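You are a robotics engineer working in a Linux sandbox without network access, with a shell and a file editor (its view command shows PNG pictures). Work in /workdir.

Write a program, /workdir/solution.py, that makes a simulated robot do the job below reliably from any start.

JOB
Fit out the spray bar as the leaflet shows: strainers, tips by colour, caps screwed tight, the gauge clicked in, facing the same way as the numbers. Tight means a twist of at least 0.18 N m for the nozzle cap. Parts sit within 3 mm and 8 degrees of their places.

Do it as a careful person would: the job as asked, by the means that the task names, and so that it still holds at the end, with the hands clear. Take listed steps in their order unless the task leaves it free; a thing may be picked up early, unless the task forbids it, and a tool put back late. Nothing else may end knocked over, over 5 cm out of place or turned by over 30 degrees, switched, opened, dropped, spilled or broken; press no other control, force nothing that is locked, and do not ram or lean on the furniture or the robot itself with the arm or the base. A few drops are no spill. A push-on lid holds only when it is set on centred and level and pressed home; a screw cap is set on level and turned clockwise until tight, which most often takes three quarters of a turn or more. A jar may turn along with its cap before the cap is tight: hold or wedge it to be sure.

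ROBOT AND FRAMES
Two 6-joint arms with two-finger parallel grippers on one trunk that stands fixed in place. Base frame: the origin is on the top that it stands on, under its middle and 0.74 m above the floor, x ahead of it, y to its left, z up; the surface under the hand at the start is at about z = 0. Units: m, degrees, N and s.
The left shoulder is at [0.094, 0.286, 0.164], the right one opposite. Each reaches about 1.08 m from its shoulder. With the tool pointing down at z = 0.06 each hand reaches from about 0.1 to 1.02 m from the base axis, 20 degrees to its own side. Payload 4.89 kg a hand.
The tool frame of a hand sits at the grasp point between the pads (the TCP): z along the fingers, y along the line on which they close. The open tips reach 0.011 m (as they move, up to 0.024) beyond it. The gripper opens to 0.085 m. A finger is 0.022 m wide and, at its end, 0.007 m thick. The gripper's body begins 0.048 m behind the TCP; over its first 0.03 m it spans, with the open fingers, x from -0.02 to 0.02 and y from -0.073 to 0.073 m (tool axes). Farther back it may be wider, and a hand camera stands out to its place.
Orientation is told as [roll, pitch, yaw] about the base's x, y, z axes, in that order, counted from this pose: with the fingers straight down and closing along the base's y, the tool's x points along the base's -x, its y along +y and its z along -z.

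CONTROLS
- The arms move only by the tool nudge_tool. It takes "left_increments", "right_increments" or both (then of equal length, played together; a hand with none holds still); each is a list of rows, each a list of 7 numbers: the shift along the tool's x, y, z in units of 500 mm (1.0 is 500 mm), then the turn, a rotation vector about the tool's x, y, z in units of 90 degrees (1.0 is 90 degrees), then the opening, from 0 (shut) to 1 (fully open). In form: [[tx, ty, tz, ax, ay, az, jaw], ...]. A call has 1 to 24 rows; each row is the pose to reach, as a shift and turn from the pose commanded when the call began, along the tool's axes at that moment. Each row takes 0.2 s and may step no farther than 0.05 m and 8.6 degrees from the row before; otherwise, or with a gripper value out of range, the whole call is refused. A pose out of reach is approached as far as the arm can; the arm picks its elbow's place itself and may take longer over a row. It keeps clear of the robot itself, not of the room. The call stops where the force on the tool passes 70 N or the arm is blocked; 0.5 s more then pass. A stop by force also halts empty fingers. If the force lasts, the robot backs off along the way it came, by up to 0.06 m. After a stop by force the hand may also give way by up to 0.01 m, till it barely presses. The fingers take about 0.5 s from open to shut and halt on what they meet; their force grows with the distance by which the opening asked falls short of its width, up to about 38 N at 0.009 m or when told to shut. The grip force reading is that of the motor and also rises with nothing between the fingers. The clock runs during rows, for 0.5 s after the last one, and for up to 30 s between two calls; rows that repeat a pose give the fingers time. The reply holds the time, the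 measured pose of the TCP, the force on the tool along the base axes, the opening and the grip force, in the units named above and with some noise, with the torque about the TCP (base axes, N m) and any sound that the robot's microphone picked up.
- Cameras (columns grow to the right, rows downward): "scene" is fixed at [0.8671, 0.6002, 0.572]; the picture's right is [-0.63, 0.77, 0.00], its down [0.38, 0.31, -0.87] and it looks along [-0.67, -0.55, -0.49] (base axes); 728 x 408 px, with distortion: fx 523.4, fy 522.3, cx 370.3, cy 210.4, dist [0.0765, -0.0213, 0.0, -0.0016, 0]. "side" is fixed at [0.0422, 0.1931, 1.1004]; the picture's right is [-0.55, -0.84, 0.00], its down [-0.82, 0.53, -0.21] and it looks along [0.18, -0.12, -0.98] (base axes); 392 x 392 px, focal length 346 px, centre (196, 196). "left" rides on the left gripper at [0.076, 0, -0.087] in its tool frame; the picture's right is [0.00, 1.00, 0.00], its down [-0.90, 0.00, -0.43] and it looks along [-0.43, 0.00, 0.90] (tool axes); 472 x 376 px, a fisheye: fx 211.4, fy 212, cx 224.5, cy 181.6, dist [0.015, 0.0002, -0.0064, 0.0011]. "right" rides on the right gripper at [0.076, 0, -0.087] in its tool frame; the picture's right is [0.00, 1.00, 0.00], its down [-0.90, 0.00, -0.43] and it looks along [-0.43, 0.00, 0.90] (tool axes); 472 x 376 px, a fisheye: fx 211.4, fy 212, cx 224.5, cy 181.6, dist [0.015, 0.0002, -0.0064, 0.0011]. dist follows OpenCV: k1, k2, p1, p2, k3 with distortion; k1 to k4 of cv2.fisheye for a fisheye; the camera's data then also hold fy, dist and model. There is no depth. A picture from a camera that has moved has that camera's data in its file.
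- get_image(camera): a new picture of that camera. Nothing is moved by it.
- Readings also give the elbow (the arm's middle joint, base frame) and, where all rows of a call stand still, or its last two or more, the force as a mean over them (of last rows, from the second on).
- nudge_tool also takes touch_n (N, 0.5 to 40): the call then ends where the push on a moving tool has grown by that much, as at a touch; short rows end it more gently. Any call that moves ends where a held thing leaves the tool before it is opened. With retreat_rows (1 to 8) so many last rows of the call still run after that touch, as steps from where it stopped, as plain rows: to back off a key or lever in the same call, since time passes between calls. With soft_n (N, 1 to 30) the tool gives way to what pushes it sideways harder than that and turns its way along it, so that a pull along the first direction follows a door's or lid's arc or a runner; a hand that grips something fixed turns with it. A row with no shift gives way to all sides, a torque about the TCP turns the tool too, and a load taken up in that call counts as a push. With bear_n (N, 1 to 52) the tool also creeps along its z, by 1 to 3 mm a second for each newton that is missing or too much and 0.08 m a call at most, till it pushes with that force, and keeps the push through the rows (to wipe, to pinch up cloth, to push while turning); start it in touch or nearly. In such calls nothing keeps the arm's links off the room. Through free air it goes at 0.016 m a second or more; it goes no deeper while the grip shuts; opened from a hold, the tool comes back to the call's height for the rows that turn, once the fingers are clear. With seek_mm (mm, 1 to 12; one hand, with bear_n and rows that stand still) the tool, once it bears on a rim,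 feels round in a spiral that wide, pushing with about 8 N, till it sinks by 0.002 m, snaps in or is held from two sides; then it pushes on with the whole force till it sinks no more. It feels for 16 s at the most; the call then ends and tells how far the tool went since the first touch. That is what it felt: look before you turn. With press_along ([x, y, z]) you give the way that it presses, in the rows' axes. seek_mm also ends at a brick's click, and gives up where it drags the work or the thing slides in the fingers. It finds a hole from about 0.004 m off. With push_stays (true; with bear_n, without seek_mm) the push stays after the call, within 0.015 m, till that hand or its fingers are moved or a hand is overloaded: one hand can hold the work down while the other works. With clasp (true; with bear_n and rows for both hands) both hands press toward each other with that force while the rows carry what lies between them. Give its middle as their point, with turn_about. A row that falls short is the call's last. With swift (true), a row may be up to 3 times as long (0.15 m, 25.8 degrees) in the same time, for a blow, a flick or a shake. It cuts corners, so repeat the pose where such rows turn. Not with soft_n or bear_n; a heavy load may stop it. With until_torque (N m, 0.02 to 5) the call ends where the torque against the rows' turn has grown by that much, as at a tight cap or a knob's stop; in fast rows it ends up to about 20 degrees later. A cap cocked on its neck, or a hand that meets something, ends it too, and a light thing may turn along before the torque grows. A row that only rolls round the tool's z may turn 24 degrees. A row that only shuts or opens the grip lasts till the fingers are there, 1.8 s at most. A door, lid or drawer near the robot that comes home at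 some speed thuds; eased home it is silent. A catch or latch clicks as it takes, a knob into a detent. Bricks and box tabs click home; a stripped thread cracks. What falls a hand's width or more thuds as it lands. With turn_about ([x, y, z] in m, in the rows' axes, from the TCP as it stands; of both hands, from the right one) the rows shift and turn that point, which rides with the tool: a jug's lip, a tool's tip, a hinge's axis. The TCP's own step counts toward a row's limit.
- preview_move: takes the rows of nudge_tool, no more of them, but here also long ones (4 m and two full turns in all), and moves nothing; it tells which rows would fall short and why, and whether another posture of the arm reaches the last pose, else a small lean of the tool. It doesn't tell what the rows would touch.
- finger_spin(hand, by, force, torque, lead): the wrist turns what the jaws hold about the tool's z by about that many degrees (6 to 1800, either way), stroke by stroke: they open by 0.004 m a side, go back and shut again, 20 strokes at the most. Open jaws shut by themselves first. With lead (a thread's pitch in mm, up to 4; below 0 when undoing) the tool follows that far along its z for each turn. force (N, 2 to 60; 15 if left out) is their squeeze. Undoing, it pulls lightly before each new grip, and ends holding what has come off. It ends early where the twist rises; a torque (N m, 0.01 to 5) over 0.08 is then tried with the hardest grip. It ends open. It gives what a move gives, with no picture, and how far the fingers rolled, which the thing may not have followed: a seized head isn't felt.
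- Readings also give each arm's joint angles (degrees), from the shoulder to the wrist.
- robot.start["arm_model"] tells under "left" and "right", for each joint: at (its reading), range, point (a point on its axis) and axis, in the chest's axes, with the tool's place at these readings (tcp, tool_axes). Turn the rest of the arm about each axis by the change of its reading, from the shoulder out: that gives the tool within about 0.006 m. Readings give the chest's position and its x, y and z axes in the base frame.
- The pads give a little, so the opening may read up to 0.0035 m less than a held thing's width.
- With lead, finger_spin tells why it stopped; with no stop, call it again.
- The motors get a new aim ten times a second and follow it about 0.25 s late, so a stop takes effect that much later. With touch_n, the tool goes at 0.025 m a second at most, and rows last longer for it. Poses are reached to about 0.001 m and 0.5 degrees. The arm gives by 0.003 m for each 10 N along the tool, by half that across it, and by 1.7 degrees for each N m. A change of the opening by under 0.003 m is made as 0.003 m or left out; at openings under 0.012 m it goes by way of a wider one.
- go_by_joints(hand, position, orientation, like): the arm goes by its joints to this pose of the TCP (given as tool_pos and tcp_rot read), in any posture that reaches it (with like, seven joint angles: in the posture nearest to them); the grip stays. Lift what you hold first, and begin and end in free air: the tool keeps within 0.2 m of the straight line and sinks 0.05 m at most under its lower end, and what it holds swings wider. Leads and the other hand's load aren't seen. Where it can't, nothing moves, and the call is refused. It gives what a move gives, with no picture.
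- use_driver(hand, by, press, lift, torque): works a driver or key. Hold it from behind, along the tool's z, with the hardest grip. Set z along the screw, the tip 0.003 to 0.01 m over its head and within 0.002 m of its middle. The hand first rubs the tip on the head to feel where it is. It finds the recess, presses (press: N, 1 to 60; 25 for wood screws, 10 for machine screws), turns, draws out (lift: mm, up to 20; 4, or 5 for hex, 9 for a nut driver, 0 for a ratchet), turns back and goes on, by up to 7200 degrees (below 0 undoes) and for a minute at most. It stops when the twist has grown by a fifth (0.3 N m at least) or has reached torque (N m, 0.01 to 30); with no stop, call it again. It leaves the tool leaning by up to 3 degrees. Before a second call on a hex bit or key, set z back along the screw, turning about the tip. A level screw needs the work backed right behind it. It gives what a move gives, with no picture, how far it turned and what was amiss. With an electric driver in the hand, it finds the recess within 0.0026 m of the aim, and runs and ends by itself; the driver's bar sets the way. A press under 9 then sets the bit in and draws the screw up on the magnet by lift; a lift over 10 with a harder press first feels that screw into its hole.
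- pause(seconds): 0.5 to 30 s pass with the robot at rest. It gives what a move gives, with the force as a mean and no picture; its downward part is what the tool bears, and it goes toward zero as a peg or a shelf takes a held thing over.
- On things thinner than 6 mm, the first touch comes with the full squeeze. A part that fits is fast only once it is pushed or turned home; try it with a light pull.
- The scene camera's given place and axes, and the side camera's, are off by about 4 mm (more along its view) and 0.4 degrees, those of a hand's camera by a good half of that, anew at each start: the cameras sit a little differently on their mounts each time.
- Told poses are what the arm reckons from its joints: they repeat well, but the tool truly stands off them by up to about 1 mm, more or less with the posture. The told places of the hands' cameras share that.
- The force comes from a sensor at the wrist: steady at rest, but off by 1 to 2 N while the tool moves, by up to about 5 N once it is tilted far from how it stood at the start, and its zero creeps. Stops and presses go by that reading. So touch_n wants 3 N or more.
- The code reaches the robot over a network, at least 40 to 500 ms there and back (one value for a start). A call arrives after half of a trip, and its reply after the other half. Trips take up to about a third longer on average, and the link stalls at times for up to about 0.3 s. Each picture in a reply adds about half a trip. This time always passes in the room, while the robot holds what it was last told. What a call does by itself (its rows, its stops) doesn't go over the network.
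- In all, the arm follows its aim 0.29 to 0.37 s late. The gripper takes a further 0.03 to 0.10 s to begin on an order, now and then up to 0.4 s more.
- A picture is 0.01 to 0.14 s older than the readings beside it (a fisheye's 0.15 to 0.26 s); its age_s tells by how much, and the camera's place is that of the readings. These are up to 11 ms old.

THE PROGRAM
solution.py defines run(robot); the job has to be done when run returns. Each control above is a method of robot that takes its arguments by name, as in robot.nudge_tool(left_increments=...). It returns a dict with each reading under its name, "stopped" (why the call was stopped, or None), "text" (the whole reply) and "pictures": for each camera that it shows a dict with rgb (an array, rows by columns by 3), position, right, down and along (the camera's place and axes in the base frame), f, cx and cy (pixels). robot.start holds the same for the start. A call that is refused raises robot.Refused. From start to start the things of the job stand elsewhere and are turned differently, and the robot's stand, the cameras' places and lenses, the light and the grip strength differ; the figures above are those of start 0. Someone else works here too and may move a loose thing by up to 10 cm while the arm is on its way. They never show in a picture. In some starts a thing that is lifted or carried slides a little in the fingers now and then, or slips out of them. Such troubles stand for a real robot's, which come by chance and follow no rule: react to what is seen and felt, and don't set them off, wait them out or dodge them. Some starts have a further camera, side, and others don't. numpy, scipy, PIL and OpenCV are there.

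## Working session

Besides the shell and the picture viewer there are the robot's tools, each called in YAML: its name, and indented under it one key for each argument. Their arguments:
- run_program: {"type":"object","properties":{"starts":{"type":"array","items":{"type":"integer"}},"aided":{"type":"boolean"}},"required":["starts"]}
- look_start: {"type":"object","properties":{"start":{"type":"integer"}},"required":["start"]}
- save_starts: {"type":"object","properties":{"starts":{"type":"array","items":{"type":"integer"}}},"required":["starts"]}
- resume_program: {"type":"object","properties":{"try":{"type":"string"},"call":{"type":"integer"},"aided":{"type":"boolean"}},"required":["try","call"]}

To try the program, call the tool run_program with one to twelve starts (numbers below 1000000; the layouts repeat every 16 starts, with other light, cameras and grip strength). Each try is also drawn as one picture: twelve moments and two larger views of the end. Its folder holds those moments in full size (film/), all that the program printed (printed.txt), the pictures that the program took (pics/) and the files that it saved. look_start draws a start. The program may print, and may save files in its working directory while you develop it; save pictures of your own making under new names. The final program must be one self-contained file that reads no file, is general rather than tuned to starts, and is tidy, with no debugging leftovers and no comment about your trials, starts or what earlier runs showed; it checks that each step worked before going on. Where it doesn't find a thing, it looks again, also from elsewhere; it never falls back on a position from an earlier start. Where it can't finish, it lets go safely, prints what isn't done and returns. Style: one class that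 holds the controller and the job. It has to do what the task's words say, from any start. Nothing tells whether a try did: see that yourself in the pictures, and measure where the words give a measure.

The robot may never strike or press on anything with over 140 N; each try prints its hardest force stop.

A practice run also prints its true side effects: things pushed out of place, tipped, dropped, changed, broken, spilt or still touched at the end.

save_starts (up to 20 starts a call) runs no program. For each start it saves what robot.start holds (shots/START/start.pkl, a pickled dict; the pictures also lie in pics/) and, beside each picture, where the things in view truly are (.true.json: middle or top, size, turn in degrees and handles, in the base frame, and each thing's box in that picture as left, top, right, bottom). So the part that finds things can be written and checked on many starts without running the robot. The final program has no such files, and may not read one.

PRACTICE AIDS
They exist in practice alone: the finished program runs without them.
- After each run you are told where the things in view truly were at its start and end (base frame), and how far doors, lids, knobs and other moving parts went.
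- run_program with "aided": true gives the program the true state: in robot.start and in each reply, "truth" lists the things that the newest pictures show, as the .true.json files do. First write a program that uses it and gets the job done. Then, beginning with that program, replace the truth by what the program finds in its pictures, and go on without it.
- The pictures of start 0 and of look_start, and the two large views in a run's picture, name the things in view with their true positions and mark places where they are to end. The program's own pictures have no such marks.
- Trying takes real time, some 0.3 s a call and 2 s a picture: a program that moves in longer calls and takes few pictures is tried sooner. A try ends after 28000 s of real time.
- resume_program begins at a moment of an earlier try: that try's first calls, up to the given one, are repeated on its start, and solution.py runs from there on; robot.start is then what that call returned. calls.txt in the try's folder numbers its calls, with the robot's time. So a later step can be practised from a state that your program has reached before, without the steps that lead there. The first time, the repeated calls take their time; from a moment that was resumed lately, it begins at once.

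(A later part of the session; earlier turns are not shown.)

```bash
cd /workdir && ls && cat dev/log.py && for f in runs/024_start*/log.txt; do echo "== $f"; grep -n "MAP\|SETBACK" $f | cut -c1-700; done
```

```text
__pycache__
bench
benchg
data
dev
log.txt
pics
runs
shots
solution.py
src
src_013
src_014
src_015
src_020
src_022
src_023
start0
v


# ======== development logging (not part of the final program)
import pickle, time, traceback, sys
LOG = open("log.txt", "w")
STEPS = [12]; PROBE = 1; MISCHIEF = 0; FAULT = 0; FLIP = 0; RNG = np.random.default_rng()
def direction(tilt, heading):
    """Unit vector that leans from the vertical by tilt, toward heading."""
    t, h = np.radians(tilt), np.radians(heading)
    return np.array([np.sin(t) * np.cos(h), np.sin(t) * np.sin(h), np.cos(t)])


def swing(a, b):
    """The least rotation that takes direction a to direction b."""
    axis = np.cross(a, b)
    return turn(axis if norm(axis) > 1e-9 else frame(a)[:, 0], angle(a, b))


def mm(v): return "(" + " ".join("%.1f" % x for x in np.asarray(v) * 1e3) + ")"
class Dev(SprayBarFitter):
    def __init__(self, robot):
        self.n = 0; self.truth = []; self.t0 = time.time(); self.calls = 0; self.brief = []
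        outer = self
        class Spy:
            start = robot.start; Refused = robot.Refused
            def __getattr__(s, name):
                def f(**k):
                    r = getattr(robot, name)(**k); outer.calls += 1
                    if name == "get_image":
                        t = r.get("truth"); outer.truth = (t if isinstance(t, list) else t["things"]) if t else []
                    else:
                        if name == "finger_spin" and not getattr(outer, "told", 0): outer.told = 1; outer.log([k for k in r if not k.startswith(("left", "right"))])
                        extra = [l for l in r["text"].split("\n") if not l.startswith(("left_", "right_", "chest", "clock", "stopped", "head pan", "stops so far", "left joints", "right joints")) and l.strip()]
                        h = k.get("hand") or ("left" if "left_increments" in k else "right")
                        if extra or r["stopped"]: outer.log("    >", (r["stopped"] or "").replace("the force on the tool changed by as much as was asked; the commanded pose now lies", "TOUCH").replace("the commanded pose is now the measured one", "")[:(40 if "changed by as" in (r["stopped"] or "") else 300)], "|".join(extra)[:200], "F", r[h + "_wrist_force"], "op", r[h + "_opening"])
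                    return r
                return f
        super().__init__(Spy())
        g = globals()
        if STEPS: self.steps = [self.steps[k] for k in STEPS]
        def wrap(name, after):
            f = ORIG[name]
            def w(*a, **k):
                r = f(*a, **k); after(r, *a, **k); return r
            g[name] = w
        wrap("locate", lambda p, shots, kind, spot, tilts: len(shots) == 2 and self.log("  locate", kind.name, mm(p.place), "t%.0f h%.0f m%.2f" % (angle(p.axes[:, 2], UP), np.degrees(np.arctan2(p.axes[1, 2], p.axes[0, 2])), p.match), self.true(kind, p.place)))
        wrap("find_held", self.after_held)
        wrap("find_rim", lambda r, shots, guess: self.log("  rim", mm(r[0]), "m%.2f" % r[1], "d", mm(r[0] - guess)))
        wrap("find_upright", lambda p, shots, kind, place, rise: self.log("  upright", kind.name, mm(p.place), "m%.2f" % p.match, "d", mm(p.place - place), self.true(kind, p.place) if kind is not SOCKET else ""))
        wrap("face_dial", lambda r, shots, g: self.log("  dial", g.axes[:, 0].round(2)))
    def log(self, *a):
        print("%5.0f c%d" % (self.readings["clock"], self.calls), *a, file=LOG, flush=True)
    def nearest(self, kind, place):
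        T = [t for t in self.truth if t["name"] in ("nozzle strainer", "spray tip", "nozzle cap", "pressure gauge") and t["name"][-3:] == kind.name[-3:]]
        return min(T, key=lambda t: norm(np.array(t["centre"]) - place), default=None)
    def true(self, kind, place):
        t = self.nearest(kind, place)
        return "" if not t else "TRUE-est %s t%d y%d" % (mm(np.array(t["centre"]) - place), t["tilt"], t["yaw"])
    def after_held(self, new, shots, old):
        tool = shots[-1].tool; p = placed(new.place, tool); t = self.nearest(new.kind, p)
        self.log("  held d", mm(new.place - old.place), "turn", rotation_vector(new.axes @ old.axes.T).round(1), "m%.2f" % new.match, "tilt %.1f" % angle(tool.axes @ new.axes[:, 2], UP),
                 "" if not t else "TRUE-old(tool) %s t%d y%d" % (mm((np.array(t["centre"]) - tool.place) @ tool.axes - old.place), t["tilt"], t["yaw"]))
    def photograph(self, hand):
        p = super().photograph(hand); self.n += 1; p.number = self.n
        hold = p.hold and {**vars(p.hold), "kind": p.hold.kind.name}
        pickle.dump(dict(vars(p), hold=hold, rgb=cv2.imencode(".png", p.rgb)[1], truth=self.truth, eye=self.eyes[hand], lens=(self.lenses[hand].focal, self.lenses[hand].centre, self.lenses[hand].bend),
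                         fixtures=self.fixtures, seats=[(s.place, s.spheres) for s in self.seats]), open("p%03d.pk" % self.n, "wb"))
        return p
    def inspect(self, hand, pose, target, *a):
        r = super().inspect(hand, pose, target, *a)
        self.log("  inspect p%d-%d" % (self.n - 1, self.n), [((s.tool.place - pose.place) @ pose.axes * 1e3).round().astype(int).tolist() for s in r], "base %.0f" % angle(r[0].eye - target, r[1].eye - target)); return r
    def take_stock(self, photos):
        super().take_stock(photos)
        if FLIP and self.n < 6:
            p = [p for p in self.loose if p.kind is CAP][0]; p.axes = p.axes @ turn(X, 180)
        self.log("stock p%d" % self.n, "eyes", [mm(self.eyes[h] - CAMERA_EYE) for h in HANDS], "socket", mm(self.seats[4].place), " ".join("%s%s%.2f" % (p.kind.name[:3], (p.place[:2] * 1e3).astype(int).tolist(), p.match) for p in self.loose))
    def plan(self, part, seat, clutter, last=None):
        pl = super().plan(part, seat, clutter, last); h = pl.pick.hold
        self.log("  plan", pl.hand, "c%.1f(%.1f %.1f %.1f) lean%d w%.0f" % (pl.cost, pl.pick.cost, pl.put.cost, h.cost, h.lean, h.width * 1e3), "tilt %.0f>%.0f" % (angle(pl.pick.axes[:, 2], -UP), angle(pl.put.axes[:, 2], -UP)),
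                 "" if pl.goal.seat else "STAGE %s t%.0f" % (mm(pl.goal.place), angle(pl.goal.axes[:, 2], UP))); return pl
    def close_on(self, hand, pick):
        try: super().close_on(hand, pick)
        finally: self.log("  closed op %.1f" % (self.opening(hand) * 1e3), "off", mm(self.tool(hand).place - pick.place))
    def lower(self, hand, put, rise):
        if rise and MISCHIEF and not self.shunned: put.place = put.place + direction(90, np.random.uniform(0, 360)) * MISCHIEF
        r = super().lower(hand, put, rise); self.log("  lowered short %.1f" % (r * 1e3), "F", self.readings[hand + "_wrist_force"]); return r
    def spin(self, hand, by, torque):
        r = super().spin(hand, by, torque); self.log("  spun", by, r, mm(self.tool(hand).place))
        if FAULT and by > 0 and len(self.steps) == 5 and not self.shunned and not r[1] and RNG.random() < 0.4: self.log("  COCK"); return 100, True
        return r
    def insert(self, hand, goal, like):
        if FAULT and len(self.shunned) < 1 and RNG.random() < FAULT:
            follow = self.follow; left = [RNG.integers(1, 12)]
            def broken(hand, places, axes, touch=None):
                n = min(left[0], max(len(places) - 4, 1)); follow(hand, places[:n], axes[:n]); self.held[hand] = None
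                self.log("  DROP at", mm(self.tool(hand).place)); self.grip(hand, self.opening(hand) + 0.008); self.robot.pause(seconds=1.0); raise RuntimeError("dropped for a test")
            self.follow = broken
            try: super().insert(hand, goal, like)
            finally: del self.follow
        super().insert(hand, goal, like)
    def bear_down(self, hand, *a, **k):
        p = self.tool(hand).place; super().bear_down(hand, *a, **k); self.log("  felt went", mm(self.tool(hand).place - p))
    def click_in(self, hand, put):
        if PROBE:
            top = self.tool(hand).place[2] - put.place[2]; H = np.zeros((7, 7)); log = self.log; self.log = lambda *a: None
            for i, j in product(range(7), range(7)):
                place = put.place + np.array([i - 3, j - 3, 0]) * MM
                here = self.tool(hand).place
                self.follow(hand, np.array([[*here[:2], put.place[2] + 0.0185], place + UP * 0.0185, place + UP * 0.0185]), np.array([put.axes] * 3))
                self.slide(hand, place + UP * 0.004, put.axes, step=0.0008, touch=5)
                H[i, j] = (self.tool(hand).place[2] - put.place[2]) / MM
            self.log = log
            self.log("MAP", H.round(1).tolist(), "axes", put.axes.T.round(3).tolist())
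            here = self.tool(hand).place; i, j = np.unravel_index(H.argmin(), H.shape); put.place = put.place + np.array([i - 3, j - 3, 0]) * MM
            self.follow(hand, np.array([[*here[:2], put.place[2] + 0.0185], put.place + UP * 0.0185, put.place + UP * 0.0185]), np.array([put.axes] * 3))
            self.slide(hand, put.place, put.axes, step=0.0008, touch=5)
        r = super().click_in(hand, put); self.log("  fast", r, mm(self.tool(hand).place - put.place)); return r
    def route(self, hand, ends):
        t = time.process_time()
        try: r = super().route(hand, ends); return r
        finally:
            if time.process_time() - t > 1.5: self.log("  slow route %.1f" % (time.process_time() - t), ends.round())
    def attempt(self, step):
        self.log("==", step.kind.name, step.neck + 1, "try", step.attempts - 1, "real %.0f" % (time.time() - self.t0))
        return super().attempt(step)
    def report(self, why):
        if why.startswith("Stopped"): print(why)
        why = why.replace("Trying again: ", "")
        self.log("!! SETBACK", str(why)[:200]); self.brief.append(str(why)[:60])
ORIG = {n: globals()[n] for n in ("locate", "find_held", "find_rim", "find_upright", "face_dial")}
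def run(robot):
    job = Dev(robot)
    try: job.run()
    except Exception: job.log(traceback.format_exc()); print(traceback.format_exc()[-600:])
    try:
        for cam in ("scene",):
            t = robot.get_image(camera=cam).get("truth"); t = (t if isinstance(t, list) else t["things"]) if t else []
            t0 = robot.start.get("truth"); t0 = (t0 if isinstance(t0, list) else t0["things"]) if t0 else []
            job.log("LEAFLET", [(x["centre"], x["yaw"]) for x in t0 + t if x["name"] == "leaflet"], "GAUGE", [(x["centre"], x["yaw"], x["tilt"]) for x in t if x["name"] == "pressure gauge"])
    except Exception: job.log(traceback.format_exc())
    job.log("END real %.0f" % (time.time() - job.t0), "left", len(job.steps)); print("left", len(job.steps), "setbacks", len(job.brief))
== runs/024_start101/log.txt
14:  295 c127 MAP [[15.1, 15.2, 14.9, 15.2, 15.3, 15.0, 15.3], [15.0, 15.2, 15.1, 14.8, 14.9, 15.0, 15.1], [14.9, 15.0, 11.8, 15.0, 13.9, 15.0, 15.1], [15.2, 13.2, 11.0, 12.6, 14.7, 14.9, 14.9], [13.7, 13.8, 12.8, 13.3, 13.9, 14.9, 15.0], [14.9, 13.8, 13.6, 12.9, 14.9, 15.1, 14.9], [15.1, 13.9, 14.1, 15.1, 14.9, 14.8, 14.9]] axes [[0.764, -0.326, -0.556], [-0.004, -0.865, 0.502], [-0.645, -0.381, -0.663]]
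== runs/024_start103/log.txt
9:   55 c18 !! SETBACK the gauge isn't where it was seen.
32:  399 c159 MAP [[14.5, 14.6, 14.4, 11.9, 14.6, 14.7, 14.5], [14.5, 13.6, 14.3, 12.2, 12.6, 14.6, 14.5], [14.6, 13.2, 13.1, 10.8, 10.8, 13.5, 14.6], [14.5, 14.6, 13.0, 11.1, 12.0, 14.6, 13.9], [14.2, 14.5, 14.3, 12.2, 14.7, 13.4, 14.5], [14.6, 14.5, 14.4, 14.3, 14.6, 14.4, 14.4], [14.6, 14.3, 14.5, 14.6, 14.7, 14.6, 14.4]] axes [[0.764, -0.173, -0.621], [-0.008, -0.966, 0.258], [-0.645, -0.192, -0.74]]
== runs/024_start107/log.txt
14:  289 c126 MAP [[14.8, 14.5, 14.7, 14.6, 14.7, 14.5, 14.8], [14.7, 12.8, 13.4, 10.7, 14.5, 14.6, 14.5], [14.7, 12.1, 12.2, 10.4, 13.6, 14.7, 14.5], [14.6, 13.0, 12.3, 10.7, 14.1, 14.7, 14.8], [14.5, 13.6, 12.2, 15.0, 14.3, 14.8, 14.7], [14.6, 14.6, 12.1, 12.7, 14.8, 14.5, 14.7], [14.8, 14.7, 14.7, 14.7, 14.8, 14.8, 14.8]] axes [[0.644, 0.379, -0.664], [-0.004, -0.867, -0.499], [-0.765, 0.324, -0.557]]
== runs/024_start65/log.txt
16:  263 c129 MAP [[15.0, 14.7, 15.0, 15.0, 14.8, 15.3, 15.2], [14.8, 15.1, 13.9, 13.7, 14.3, 15.1, 15.1], [15.0, 14.9, 12.5, 13.0, 13.0, 13.7, 14.9], [15.0, 13.9, 12.8, 12.1, 12.2, 15.0, 15.1], [14.8, 14.9, 13.6, 14.9, 11.9, 15.0, 15.0], [15.1, 15.0, 14.9, 15.1, 15.1, 15.3, 15.2], [14.8, 15.1, 15.1, 14.9, 15.1, 15.0, 15.2]] axes [[0.77, 0.448, -0.455], [-0.006, -0.707, -0.707], [-0.638, 0.547, -0.542]]
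22:  275 c134 !! SETBACK the gauge doesn't go in.
32:  312 c148 !! SETBACK the fingers missed the gauge.
49:  564 c271 MAP [[14.0, 13.7, 13.4, 12.0, 12.5, 14.1, 14.0], [14.1, 13.1, 12.5, 11.0, 11.5, 13.9, 14.0], [13.9, 12.6, 12.6, 10.0, 11.8, 14.0, 14.0], [14.0, 13.9, 12.9, 13.9, 12.1, 13.9, 13.8], [14.1, 14.0, 13.8, 14.1, 14.0, 13.9, 14.0], [13.8, 14.0, 13.8, 14.1, 13.8, 14.0, 13.9], [14.2, 13.9, 14.1, 14.0, 13.8, 13.8, 14.1]] axes [[0.865, -0.137, -0.483], [-0.008, -0.966, 0.259], [-0.502, -0.22, -0.836]]
== runs/024_start73/log.txt
14:  285 c128 MAP [[14.5, 14.9, 14.4, 13.4, 14.9, 15.3, 15.1], [15.1, 13.7, 13.0, 11.6, 13.2, 14.9, 15.1], [14.9, 13.6, 11.7, 11.1, 12.6, 15.1, 15.0], [15.2, 13.5, 15.2, 11.3, 14.7, 15.0, 15.1], [15.1, 15.3, 15.2, 14.1, 15.2, 14.9, 15.2], [15.2, 15.1, 15.2, 14.6, 15.0, 15.0, 15.3], [15.0, 15.0, 15.0, 15.1, 15.2, 15.4, 15.2]] axes [[0.864, -0.138, -0.485], [-0.008, -0.966, 0.259], [-0.504, -0.22, -0.836]]
== runs/024_start74/log.txt
14:  285 c127 MAP [[14.6, 12.8, 14.6, 14.5, 14.6, 14.8, 14.8], [13.8, 11.1, 12.3, 13.2, 14.4, 14.6, 14.6], [12.9, 12.9, 10.7, 13.8, 14.6, 14.7, 14.7], [14.4, 12.9, 13.1, 14.5, 14.5, 14.4, 14.5], [14.5, 14.5, 13.9, 14.7, 14.5, 14.7, 14.6], [14.6, 14.4, 14.7, 14.5, 14.5, 14.6, 14.6], [14.7, 14.8, 14.5, 14.6, 14.5, 14.7, 14.5]] axes [[0.764, -0.171, -0.622], [-0.004, -0.966, 0.26], [-0.645, -0.196, -0.739]]
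== runs/024_start80/log.txt
14:  268 c126 MAP [[14.5, 13.9, 13.6, 10.4, 10.7, 12.9, 14.5], [14.5, 14.5, 12.4, 12.1, 10.7, 12.9, 14.6], [14.4, 14.5, 12.2, 14.6, 12.2, 14.8, 14.4], [14.4, 14.7, 12.6, 14.8, 11.8, 14.6, 14.6], [14.7, 14.8, 13.4, 14.6, 14.6, 14.7, 14.6], [14.6, 14.6, 14.8, 14.8, 14.7, 14.6, 14.6], [14.7, 14.5, 14.7, 14.7, 14.7, 14.7, 14.7]] axes [[0.641, -0.002, -0.767], [-0.004, -1.0, -0.001], [-0.767, 0.004, -0.641]]
== runs/024_start96/log.txt
14:  297 c126 MAP [[14.8, 14.6, 14.7, 12.2, 12.2, 14.8, 14.5], [14.6, 13.7, 13.5, 10.8, 11.2, 13.7, 14.8], [14.5, 14.9, 13.6, 10.9, 13.1, 14.5, 14.8], [14.7, 14.7, 13.1, 12.4, 12.5, 14.8, 14.8], [14.9, 14.6, 14.8, 13.7, 13.0, 14.9, 15.1], [14.9, 14.7, 14.9, 15.0, 14.7, 14.8, 14.9], [14.9, 14.8, 15.0, 15.0, 14.8, 15.0, 14.9]] axes [[0.641, -0.003, -0.767], [-0.004, -1.0, -0.0], [-0.767, 0.003, -0.641]]
== runs/024_start98/log.txt
14:  310 c128 MAP [[12.9, 14.5, 12.4, 14.3, 14.5, 14.6, 14.5], [14.5, 12.3, 12.4, 12.1, 13.5, 14.7, 14.7], [14.8, 12.9, 11.3, 10.8, 14.7, 14.6, 14.5], [14.0, 13.7, 12.8, 14.6, 14.4, 14.7, 14.5], [14.7, 13.4, 14.6, 14.5, 14.5, 14.7, 14.5], [14.6, 14.5, 14.6, 14.6, 14.6, 14.5, 14.3], [14.4, 14.7, 14.6, 14.6, 14.7, 14.4, 14.6]] axes [[0.865, -0.138, -0.483], [-0.008, -0.966, 0.26], [-0.502, -0.221, -0.836]]
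== runs/024_start99/log.txt
14:  321 c127 MAP [[14.0, 13.8, 13.0, 13.8, 13.9, 13.8, 14.0], [14.0, 14.0, 11.0, 14.0, 11.9, 13.9, 13.9], [14.0, 12.8, 11.6, 10.1, 11.4, 14.1, 14.1], [13.9, 12.5, 10.7, 11.8, 12.6, 14.0, 13.9], [14.2, 14.0, 12.4, 13.9, 12.6, 13.9, 13.9], [14.1, 14.0, 14.0, 13.7, 14.0, 14.0, 14.0], [14.0, 13.9, 13.8, 14.1, 14.0, 14.0, 13.8]] axes [[1.0, -0.004, -0.0], [-0.004, -0.966, 0.259], [-0.001, -0.259, -0.966]]
```

```bash
cd /workdir && wc -l src/*.py && cat src/f_job.py | sed -n 1,420p
```

```text
   44 src/a_head.py
  194 src/b_geom.py
  123 src/c_things.py
  208 src/d_cam.py
  210 src/e_find.py
  671 src/f_job.py
 1450 total


# ---------------------------------------------------------------- the controller and the job

class SprayBarFitter:
    """Drives the robot and keeps track of the table. A step that fails raises RuntimeError and is tried anew."""

    def __init__(self, robot):
        self.robot, self.readings = robot, robot.start
        chest = np.array(robot.start["chest position"])
        self.arms = {hand: read_arm(robot.start["arm_model"][hand], chest) for hand in HANDS}
        self.jaws = dict.fromkeys(HANDS, FULL_OPENING)
        self.held = dict.fromkeys(HANDS)
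        self.engaged = dict.fromkeys(HANDS, False)  # whether the fingers may stand round something
        self.eyes = dict.fromkeys(HANDS, CAMERA_EYE)
        self.lenses = {}
        self.floor = LEAFLET[:, 2].max() + 0.015  # how low the hands may travel
        self.fixtures, self.seats, self.loose, self.overview = [], [], [], []
        self.phantoms = []                        # parts that were listed, but not there on a closer look
        self.course, self.shunned = DOWN, []      # the tool's axes as last asked for, and those that led to setbacks
        self.regrips = 0                          # how often the present part has been set down on purpose
        self.holds = {kind.name: list_holds(kind) for kind in KINDS}
        self.steps = [Record(kind=kind, neck=neck, name=f"{kind.name} {neck + 1}", attempts=0)
                      for kinds in ([STRAINER] * 4, [TIPS[colour] for colour in TIP_COLOURS], [CAP] * 4)
                      for neck, kind in enumerate(kinds)] + [Record(kind=GAUGE, neck=4, name="gauge", attempts=0)]

    # ------------------------------------------------------------ moving

    def tool(self, hand):
        turned = Rotation.from_euler("xyz", self.readings[hand + "_tcp_rot"], degrees=True).as_matrix()
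        return Record(place=np.array(self.readings[hand + "_tool_pos"]), axes=turned @ DOWN)

    def joints(self, hand):
        return np.delete(self.readings[hand + "_joint angles"], 2)[None]

    def opening(self, hand):
        return self.readings[hand + "_opening"]

    def call(self, hand, control, /, **arguments):
        """Use a control that moves a hand; tells why it stopped early, if it did."""
        self.readings = getattr(self.robot, control)(**arguments)
        hold = self.held[hand]
        if hold and self.opening(hand) < hold.width - 0.0045:
            self.held[hand] = None
            raise RuntimeError(f"the {hold.kind.name} slipped out of the fingers")
        return self.readings["stopped"]

    def nudge(self, hand, shifts, turns, **options):
        """One call, with its rows as shifts and rotation vectors along the tool's axes."""
        jaws = np.full((len(shifts), 1), self.jaws[hand] / FULL_OPENING)
        rows = np.hstack([np.divide(shifts, 0.5), np.divide(turns, 90), jaws])
        return self.call(hand, "nudge_tool", **{hand + "_increments": rows.tolist()}, **options)

    def follow(self, hand, places, axes, touch=None):
        """Take the tool through these poses; tells whether it was stopped by a touch of that force."""
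        options = {"touch_n": touch} if touch else {}
        while len(places):
            tool = self.tool(hand)
            turns = rotation_vector(tool.axes.T @ axes[:24])
            count = np.cumprod(norm(turns) < 120).sum()
            if self.nudge(hand, (places[:count] - tool.place) @ tool.axes, turns[:count], **options):
                if touch and "blocked" not in self.readings["stopped"]:
                    return True
                raise RuntimeError(self.readings["stopped"])
            places, axes = places[count:], axes[count:]
        return False

    def slide(self, hand, place, axes=None, step=0.02, touch=None):
        """Go straight to a nearby pose, and come to rest there."""
        tool = self.tool(hand)
        turned = np.zeros(3) if axes is None else rotation_vector(axes @ tool.axes.T)
        count = int(max(norm(place - tool.place) / step, norm(turned) / 5)) + 1
        shares = np.minimum(np.arange(1, count + (1 if touch else 3)) / count, 1)[:, None]
        places = tool.place + shares * (place - tool.place)
        return self.follow(hand, places, turn_by(shares * turned) @ tool.axes, touch)

    def grip(self, hand, opening):
        self.jaws[hand] = min(opening, FULL_OPENING)
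        self.nudge(hand, STILL, STILL)

    def waypoints(self, hand, ends):
        """Postures that a way may lead by: over and round its two ends, and round its middle."""
        arm, near = self.arms[hand], []
        for place, axes in zip(*forward(arm, ends)[:2]):
            ways = unit(UP + np.array([-axes[:, 2], UP, X, -X, Y, -Y]))
            places = place + np.vstack([0.04 * ways[:2], 0.1 * ways, 0.2 * ways])
            near.append(inverse(arm, places, [axes] * len(places)))
        middle = ends.mean(0)
        folded = np.hstack([middle[:1], self.parked(hand)[0, 1:5], middle[5:]])
        aside = [centre + size * np.eye(6) for centre in (*ends, middle, folded) for size in (-30, -10, 10, 30)]
        return np.vstack([*near, folded, *aside])

    def route(self, hand, ends):
        """The corners of the shortest way between two postures that keeps all margins; near the ends it
        may be as tight as they are."""
        tightness = np.minimum(self.room(hand, ends), 0)

        def clear(joints):
            least = tightness * ramp(norm((joints[:, None] - ends) * JOINT_WEIGHTS), 25, 10)
            return self.room(hand, joints) > least.min(1) - 0.002

        @cache
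        def passable(a, b):
            path = pace(self.arms[hand], stops[[a, b]])
            if not clear(np.linspace(path[:-1], path[1:], 3).reshape(-1, 6)).all():
                lengths[a, b] = lengths[b, a] = np.inf
            return np.isfinite(lengths[a, b])

        stops = self.waypoints(hand, ends)
        stops = np.vstack([ends, stops[clear(stops)]])
        lengths = norm((stops - stops[:, None]) * JOINT_WEIGHTS) + 2
        while (onward := dijkstra(lengths, indices=1, return_predecessors=True)[1])[0] >= 0:
            way = [0]
            while way[-1] != 1:
                way.append(onward[way[-1]])
            if all(passable(*leg) for leg in sorted(map(sorted, zip(way, way[1:])))):
                return stops[way]
        raise RuntimeError(f"the {hand} hand finds no clear way")

    def travel(self, hand, place, axes):
        """Go to a pose by a way that is clear of the robot and of the things on the table."""
        arm, tool = self.arms[hand], self.tool(hand)
        ends, self.course = inverse(arm, [tool.place, place], [tool.axes, axes]), axes
        if np.isnan(ends).any() or joint_room(arm, ends[1]) < -4.5:
            raise RuntimeError("a pose is out of reach")
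        path = pace(arm, self.route(hand, ends))
        self.follow(hand, *forward(arm, np.vstack([path[1:], path[-1:], path[-1:]]))[:2])
        tool = self.tool(hand)
        if norm(tool.place - place) > 0.008 or norm(rotation_vector(tool.axes.T @ axes)) > 3:
            raise RuntimeError(f"the {hand} hand fell short of its aim")

    def parked(self, hand):
        return inverse(self.arms[hand], (0.42, np.sign(self.arms[hand].base[1]) * 0.5, 0.35), DOWN)

    def park(self, hand):
        if np.abs(self.joints(hand) - self.parked(hand)).max() > 2:
            places, axes, _ = forward(self.arms[hand], self.parked(hand))
            self.travel(hand, places[0], axes[0])

    # ------------------------------------------------------------ what is in the way

    def obstacles(self, but=None):
        """Spheres that cover the loose parts, the necks and what is mounted on them."""
        loose = [carried(part.kind.spheres, part.place, part.axes) for part in self.loose if part is not but]
        return np.vstack([POST[:1], *loose, *[seat.spheres for seat in self.seats if seat is not but]])

    def thing_gaps(self, spheres, but=None):
        fixed = [depth_outside(fixture, spheres[..., :3]) - spheres[..., 3] for fixture in self.fixtures]
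        return np.min([gaps(spheres, self.obstacles(but)), *fixed], 0)

    def shape(self, hand):
        """Spheres that cover a hand with what it holds, or with its fingers as they will be set, in the tool frame."""
        hold, spheres = self.held[hand], hand_spheres(self.opening(hand))
        if hold:
            return np.vstack([spheres, carried(hold.kind.spheres, hold.place, hold.axes)])
        if abs(self.jaws[hand] - self.opening(hand)) > 0.002:
            return np.unique(np.vstack([spheres, hand_spheres(self.jaws[hand])]), axis=0)
        return spheres

    def arm_body(self, hand, joints):
        return np.concatenate(arm_spheres(self.arms[hand], joints, hand_spheres(self.opening(hand))), 1)[0]

    def robot_room(self, hand, joints, shape, other_body):
        """What is left of the margins that the robot keeps to itself, and the spheres that move."""
        tool, forearm, column = arm_spheres(self.arms[hand], joints, shape)
        moving = np.concatenate([tool, forearm], 1)
        room = np.min([gaps(tool, column).min(1) - 0.025, gaps(moving, POST).min(1) - 0.025,
                       gaps(moving, other_body).min(1) - 0.03, joint_room(self.arms[hand], joints) * MM], 0)
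        return room, moving

    def table_room(self, spheres):
        """What is left of the margins to the table and to the things on it."""
        return np.minimum(self.thing_gaps(spheres) - 0.012, spheres[..., 2] - spheres[..., 3] - self.floor).min(-1)

    def room(self, hand, joints):
        """What is left of all the margins for travelling, in each of these postures."""
        other_body = self.arm_body(OTHER[hand], self.joints(OTHER[hand]))
        room, moving = self.robot_room(hand, joints, self.shape(hand), other_body)
        return np.nan_to_num(np.minimum(room, self.table_room(moving)), nan=-1)

    # ------------------------------------------------------------ planning

    def hand_costs(self, pose, places, axes, shapes, but, clutter):
        """How awkward the hand stands in these poses round a part; infinite where it would hit something."""
        spheres = carried(shapes, places, axes)
        table, things = (spheres[..., 2] - spheres[..., 3]).min(1), self.thing_gaps(spheres, but).min(1)
        sights = beads(pose.place, places + axes @ (CAMERA_EYE - UP * APPROACH), 9, 0.015)[:, 2:]
        costs = (angle(axes[..., 2], -UP) / 40) ** 2 + 2 * axes[:, 2, 1] ** 2 + ramp(table, 0.004, 0.001)
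        costs += 4 * ramp(things, 0.01, 0) ** 2 + 6 * ramp(things, 0.003, 0) ** 2
        costs += 2 * ramp(self.thing_gaps(sights, but).min(1), 0, -0.015)
        if clutter:
            costs += 12 * ramp(clutter_gaps(clutter, spheres).min(1), 0.005, -0.003) ** 2
        for shunned in self.shunned:
            costs += 2 * ramp(np.einsum("nij,ij->n", axes, shunned), 2, 3)
        return np.where((table > 0.001) & (things > 0), costs, np.inf)

    def arm_costs(self, hand, places, axes, shapes):
        """How awkward the arm stands in, over and behind these poses; infinite where it can't."""
        idle, rooms, limits = self.arm_body(OTHER[hand], self.parked(OTHER[hand])), [], []
        for way in (0 * UP, UP, -axes[..., 2]):
            joints = inverse(self.arms[hand], places + way * APPROACH, axes)
            room, moving = self.robot_room(hand, joints, shapes, idle)
            rooms += [room, self.table_room(moving[:, shapes.shape[1]:])]
            limits.append(joint_room(self.arms[hand], joints))
        room = np.min(rooms, 0)
        return np.where(room > 0, 3 * ramp(room, 0.02, 0) ** 2 + ramp(np.min(limits, 0), 25, 0), np.inf)

    def rate(self, hand, pose, holds, but=None, clutter=(), like=None):
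        """For each hold, the cheapest pose of the tool that has the part in this pose; like is a turn to keep near."""
        spins = pose.axes @ turn(UP, np.arange(0, 360, 15 if pose.kind.round else 360))
        axes = spins @ np.array([hold.axes.T for hold in holds])[:, None]
        places = pose.place - np.einsum("hsij,hj->hsi", axes, [hold.place for hold in holds])
        reached = joint_room(self.arms[hand], inverse(self.arms[hand], places, axes)).reshape(len(holds), -1) > 0
        owners, spun = np.nonzero(reached & (angle(axes[..., 2], -UP) < STEEPEST) & (np.abs(axes[..., 2, 1]) < 0.75))
        places, axes = places[owners, spun], axes[owners, spun]
        shapes = np.array([working_shape(hold.width) for hold in holds])[owners]
        costs = self.hand_costs(pose, places, axes, shapes, but, clutter)
        if like is not None:
            costs += 1.5 * ramp(np.einsum("nij,ij->n", axes, like), 3, 2.5)
        least, best, waiting = np.full(len(holds), np.inf), {}, np.argsort(costs)
        while len(waiting := waiting[costs[waiting] < least[owners[waiting]]]):
            batch, waiting = waiting[:100], waiting[100:]
            for k, cost in zip(batch, costs[batch] + self.arm_costs(hand, places[batch], axes[batch], shapes[batch])):
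                if cost < least[owners[k]]:
                    least[owners[k]] = cost
                    best[owners[k]] = Record(place=places[k], axes=axes[k], cost=cost, hold=holds[owners[k]])
        return list(best.values())

    def seated(self, kind, seat):
        """The pose that a part is to have on its seat."""
        return Record(kind=kind, place=seat.place + UP * kind.seat, axes=seat.axes, seat=seat)

    def free_spots(self):
        """Points of the table with much room round them, where both picking and setting down are easy."""
        grid = level_grid((0.1, -0.42), (0.5, 0.42), 0.005, 0.013)
        free = np.fmax.reduce(bare_views(self.overview, grid)) > 0.5
        free &= gaps(np.dstack([grid, np.zeros(free.shape)]), self.obstacles()) > 0
        room = distance_transform_edt(np.pad(free, 1))[1:-1, 1:-1] * 0.005
        room *= np.min([norm(grid[..., :2] - arm.base[:2]) for arm in self.arms.values()], 0) > 0.26
        spots = []
        while room.max() > 0.03 and len(spots) < 4:
            spots.append(grid.reshape(-1, 3)[room.argmax()])
            room *= norm(grid - spots[-1]) > 0.1
        return [spot * [1, 1, 0] for spot in spots]

    def stages(self, kind, hold=None):
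        """Poses in which a part may be set down, each with a cost; the dearest have it just as it is held."""
        stances = [(turn(Y, tilt) @ turn(UP, roll), 0, cost) for (tilt, roll), cost in kind.stages.items()]
        if hold:
            stances.append((DOWN @ hold.axes, fingertip(0) - hold.place[2] + 0.003, 12))
        for (stance, least, cost), (rank, spot) in product(stances, enumerate(self.free_spots())):
            for heading in (90, 270, 180, 0)[:1 if kind.round and stance[2, 2] == 1 else 4]:
                yield Record(kind=kind, place=spot + UP * max(stand_height(kind, stance), least),
                             axes=turn(UP, heading) @ stance, seat=None, tries=0, cost=5 + cost + 0.3 * rank)

    def plan(self, part, seat, clutter, last=None):
        """How to take a part and where to put it: on its seat or, where that is much easier, down for a new grip."""
        @cache
        def picks(hand, mounting):
            holds = [hold for hold in self.holds[part.kind.name] if hold.mounts or not mounting]
            return self.rate(hand, part, holds, part, clutter, last.pick.axes if last and last.hand == hand else None)

        hands, best = sorted(HANDS, key=lambda name: norm(self.arms[name].base - part.place)), Record(cost=np.inf)
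        for goal, hand in product([self.seated(part.kind, seat), *self.stages(part.kind)], hands):
            base = (0 if goal.seat else goal.cost + 4 * self.regrips) + (2 if last and last.hand != hand else 0)
            if base + 3 > best.cost:
                continue
            hopeful = {id(pick.hold): pick for pick in picks(hand, bool(goal.seat))
                       if base + pick.cost + pick.hold.cost + 0.5 < best.cost}
            holds = [pick.hold for pick in hopeful.values()]
            for put in self.rate(hand, goal, holds, goal.seat or part) if holds else ():
                pick = hopeful[id(put.hold)]
                cost = base + pick.cost + put.cost + put.hold.cost
                if cost < best.cost:
                    best = Record(hand=hand, pick=pick, put=put, goal=goal, cost=cost)
        if np.isinf(best.cost):
            raise RuntimeError(f"no grip reaches the {part.kind.name}")
        return best

    # ------------------------------------------------------------ seeing

    def photograph(self, hand):
        """A picture of a hand's camera, with how the robot stood."""
        picture = self.robot.get_image(camera=hand)["pictures"][hand]
        if hand not in self.lenses:
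            self.lenses[hand] = make_lens(picture)
        arm = arm_spheres(self.arms[hand], self.joints(hand), hand_spheres(self.opening(hand)))[1:]
        other_arm = self.arm_body(OTHER[hand], self.joints(OTHER[hand]))
        return Record(side=hand, rgb=picture["rgb"], tool=self.tool(hand), opening=self.opening(hand),
                      hold=self.held[hand], body=np.vstack([POST + [0, 0, 0, 0.02], arm[0][0], arm[1][0], other_arm]))

    def develop(self, photo):
        """Add a picture's lines of sight, its colour layers, and what is known to hide things in it."""
        lens, tool = self.lenses[photo.side], photo.tool
        shot = Record(**vars(photo), lens=lens, eye=placed(self.eyes[photo.side], tool), axes=tool.axes @ CAMERA_AXES)
        shot.sight = (lens.sight @ shot.axes.T).astype(np.float32)
        fingers = [solid_distance(shot, solid(placed(piece, tool))) for piece in gripper_pieces(photo.opening)]
        shot.hand = shot.fingers = lens.outside | np.isfinite(fingers).any(0)
        if photo.hold:
            load = Record(kind=photo.hold.kind, place=placed(photo.hold.place, tool), axes=tool.axes @ photo.hold.axes)
            shot.hand = shot.fingers | silhouette(shot, load, 0.003)
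        spheres = np.vstack([photo.body, *[seat.spheres + [0, 0, 0, 0.003] for seat in self.seats]])
        fixed = [solid_distance(shot, fixture) for fixture in self.fixtures]
        shot.depth = np.min([sphere_distance(shot, spheres), *fixed], 0)
        ground = shot.eye[:2] - shot.sight[..., :2] * (shot.eye[2] / np.minimum(shot.sight[..., 2:], -MM))
        table = ((ground > TABLE_LOW) & (ground < TABLE_HIGH)).all(-1) & ~shot.hand & np.isinf(shot.depth)
        table_colour = np.median(photo.rgb[table if table.any() else ~shot.hand], 0).astype(np.float32)
        shot.layers = split_layers(photo.rgb, table_colour)
        return shot

    def inspect(self, hand, pose, target, spread=52):
        """Two pictures of a target, about spread degrees apart, with the tool turned as in this pose and near it."""
        offsets = np.array(list(product((-15, 15), range(-120, 121, 20), (-50, -80), (10, 35, 70)))) * MM
        places = placed(offsets[:, :3], pose) + offsets[:, 3:] * UP
        eyes = places + pose.axes @ self.eyes[hand]
        hidden = self.thing_gaps(beads(target, eyes, 9, 0.005)[:, 2:]).min(1) < 0
        fingers = carried(self.shape(hand), places, pose.axes)
        covered = ramp(gaps(beads(target, eyes, 16, 0.0)[:, :10], fingers).min(1), 0.012, 0)
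        costs = norm(eyes - target) / 0.04 + (offsets[:, 1] / 0.06) ** 2 + (offsets[:, 0] > 0)
        costs += 3 * hidden + 4 * covered + 4 * ramp(angle(eyes - target, UP), 48, 75)
        costs[self.room(hand, inverse(self.arms[hand], places, [pose.axes] * len(places))) < 0] = np.inf
        pairs = costs + costs[:, None] + np.maximum(spread - angle(eyes - target, eyes[:, None] - target), 0) / 2
        if np.isinf(pairs.min()):
            raise RuntimeError(f"the {hand} hand has no room to look")
        pair, shots = places[list(np.unravel_index(pairs.argmin(), pairs.shape))], []
        for place in pair[norm(pair - self.tool(hand).place).argsort()]:
            self.travel(hand, place, pose.axes)
            shots.append(self.develop(self.photograph(hand)))
        return shots

    def sweep(self, viewpoints):
        """Pictures of the whole table."""
        photos = []
        for hand in HANDS[::-1]:
            self.park(OTHER[hand])
            self.jaws[hand] = FULL_OPENING
            for x, y, pitch in viewpoints:
                self.travel(hand, np.array([x, y * np.sign(self.arms[hand].base[1]), 0.34]), turn(Y, pitch) @ DOWN)
                photos.append(self.photograph(hand))
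        return photos

    def find_fixtures(self):
        """Calibrate the cameras on the pads, and find the leaflet and the bar."""
        for hand in HANDS:
            place = self.tool(hand).place
            self.slide(hand, place + UP * max(0.35 - place[2], 0))
        photos = []
        for viewpoints in VIEWPOINTS:
            photos += self.sweep(viewpoints)
            for hand in HANDS:
                own = [self.develop(photo) for photo in photos if photo.side == hand]
                self.eyes[hand] = self.eyes[hand] + camera_offset(own)
            shots = [self.develop(photo) for photo in photos]
            leaflet, bar = find_leaflet(shots), find_bar(shots)
            if leaflet.match > 0.25 and bar.match > 0.2:
                break
        else:
            raise RuntimeError("the spray bar or its leaflet isn't found")
        self.fixtures = [solid(placed(LEAFLET, leaflet), 0.003)]
        self.fixtures += [solid(placed(piece, bar), 0.001) for piece in (BAR_BODY, *BAR_FEET, *BAR_INLET)]
        for along in (*NECK_PLACES, 0):
            place = placed(np.array([0, along, NECK_TOP]), bar)
            self.seats.append(Record(place=place, axes=bar.axes @ turn(UP, 180), done=[], doubtful=False,
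                                     spheres=np.array([[*(place - UP * 0.008), 0.0135]])))
        self.floor = 0.035
        self.take_stock(photos)

    def take_stock(self, photos):
        """List the loose parts that are still needed."""
        self.overview, self.loose = [self.develop(photo) for photo in photos], []
        for kind in KINDS[::-1]:
            count = self.needed(kind)
            spots = find_spots(self.overview, kind.paints[0], kind.radius, 0.016, count + 3) if count else []
            found = [locate(self.overview, kind, spot, kind.rests[:1 if kind.round else 2])
                     for spot in spots if not self.claimed(spot, self.loose)]
            for part in found:
                part.match -= 0.2 * self.claimed(placed(kind.middle, part), self.phantoms)
                part.tries = 0
            self.loose += sorted(found, key=lambda part: -part.match)[:count]

    def needed(self, kind):
        return sum(step.kind is kind for step in self.steps)

    @staticmethod
    def claimed(spot, parts):
        """How many of these parts lie at a spot."""
        return sum(norm((placed(part.kind.middle, part) - spot)[:2]) < 0.015 for part in parts)

    def find_again(self, shots, part):
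        """Set a part's pose right from close pictures; it may have been moved. Tells how far it was off."""
        kind, middle = part.kind, placed(part.kind.middle, part)
        others = [other for other in self.loose if other is not part and other.kind is kind]
        spots = find_spots(shots, kind.paints[0], kind.radius, max(middle[2], 0.012), 5, middle - 0.13, middle + 0.13)
        for spot in sorted([middle, *spots], key=lambda spot: (spot is middle, norm(spot - middle))):
            seen = locate(shots, kind, spot, kind.rests)
            if 0.55 < seen.match < 0.88:
                seen = max(seen, locate(shots, kind, placed(kind.middle, seen), kind.rests), key=lambda fit: fit.match)
            if seen.match > SURE and not self.claimed(placed(kind.middle, seen), others):
                off = norm(seen.place - part.place)
                upturned = kind is CAP and angle(seen.axes[:, 2], part.axes[:, 2]) > 120  # both its ends look alike
                part.place, part.axes = seen.place, seen.axes @ turn(X, 180 * upturned)
                if kind is GAUGE:
                    face_dial(shots, part)
                return off
        self.loose = [other for other in self.loose if other is not part]
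        self.phantoms.append(part)
        raise RuntimeError(f"the {kind.name} isn't where it was seen")

    def find_seat(self, shots, seat):
        """The middle of the top of a neck or of the socket, going by what is uppermost on it."""
        if seat.done:
            top = seat.done[-1].kind
            seen = find_upright(shots, top.mounted, seat.place + UP * top.seat, 0.0007)
            place, clear = seen.place - UP * top.seat, seen.match > SURE
        elif seat is self.seats[4]:
            seen = find_upright(shots, SOCKET, seat.place, 0.0007)
            place, clear = seen.place, seen.match > SURE
        else:
            place, match = find_rim(shots, seat.place)
            clear = match > 0.1
```

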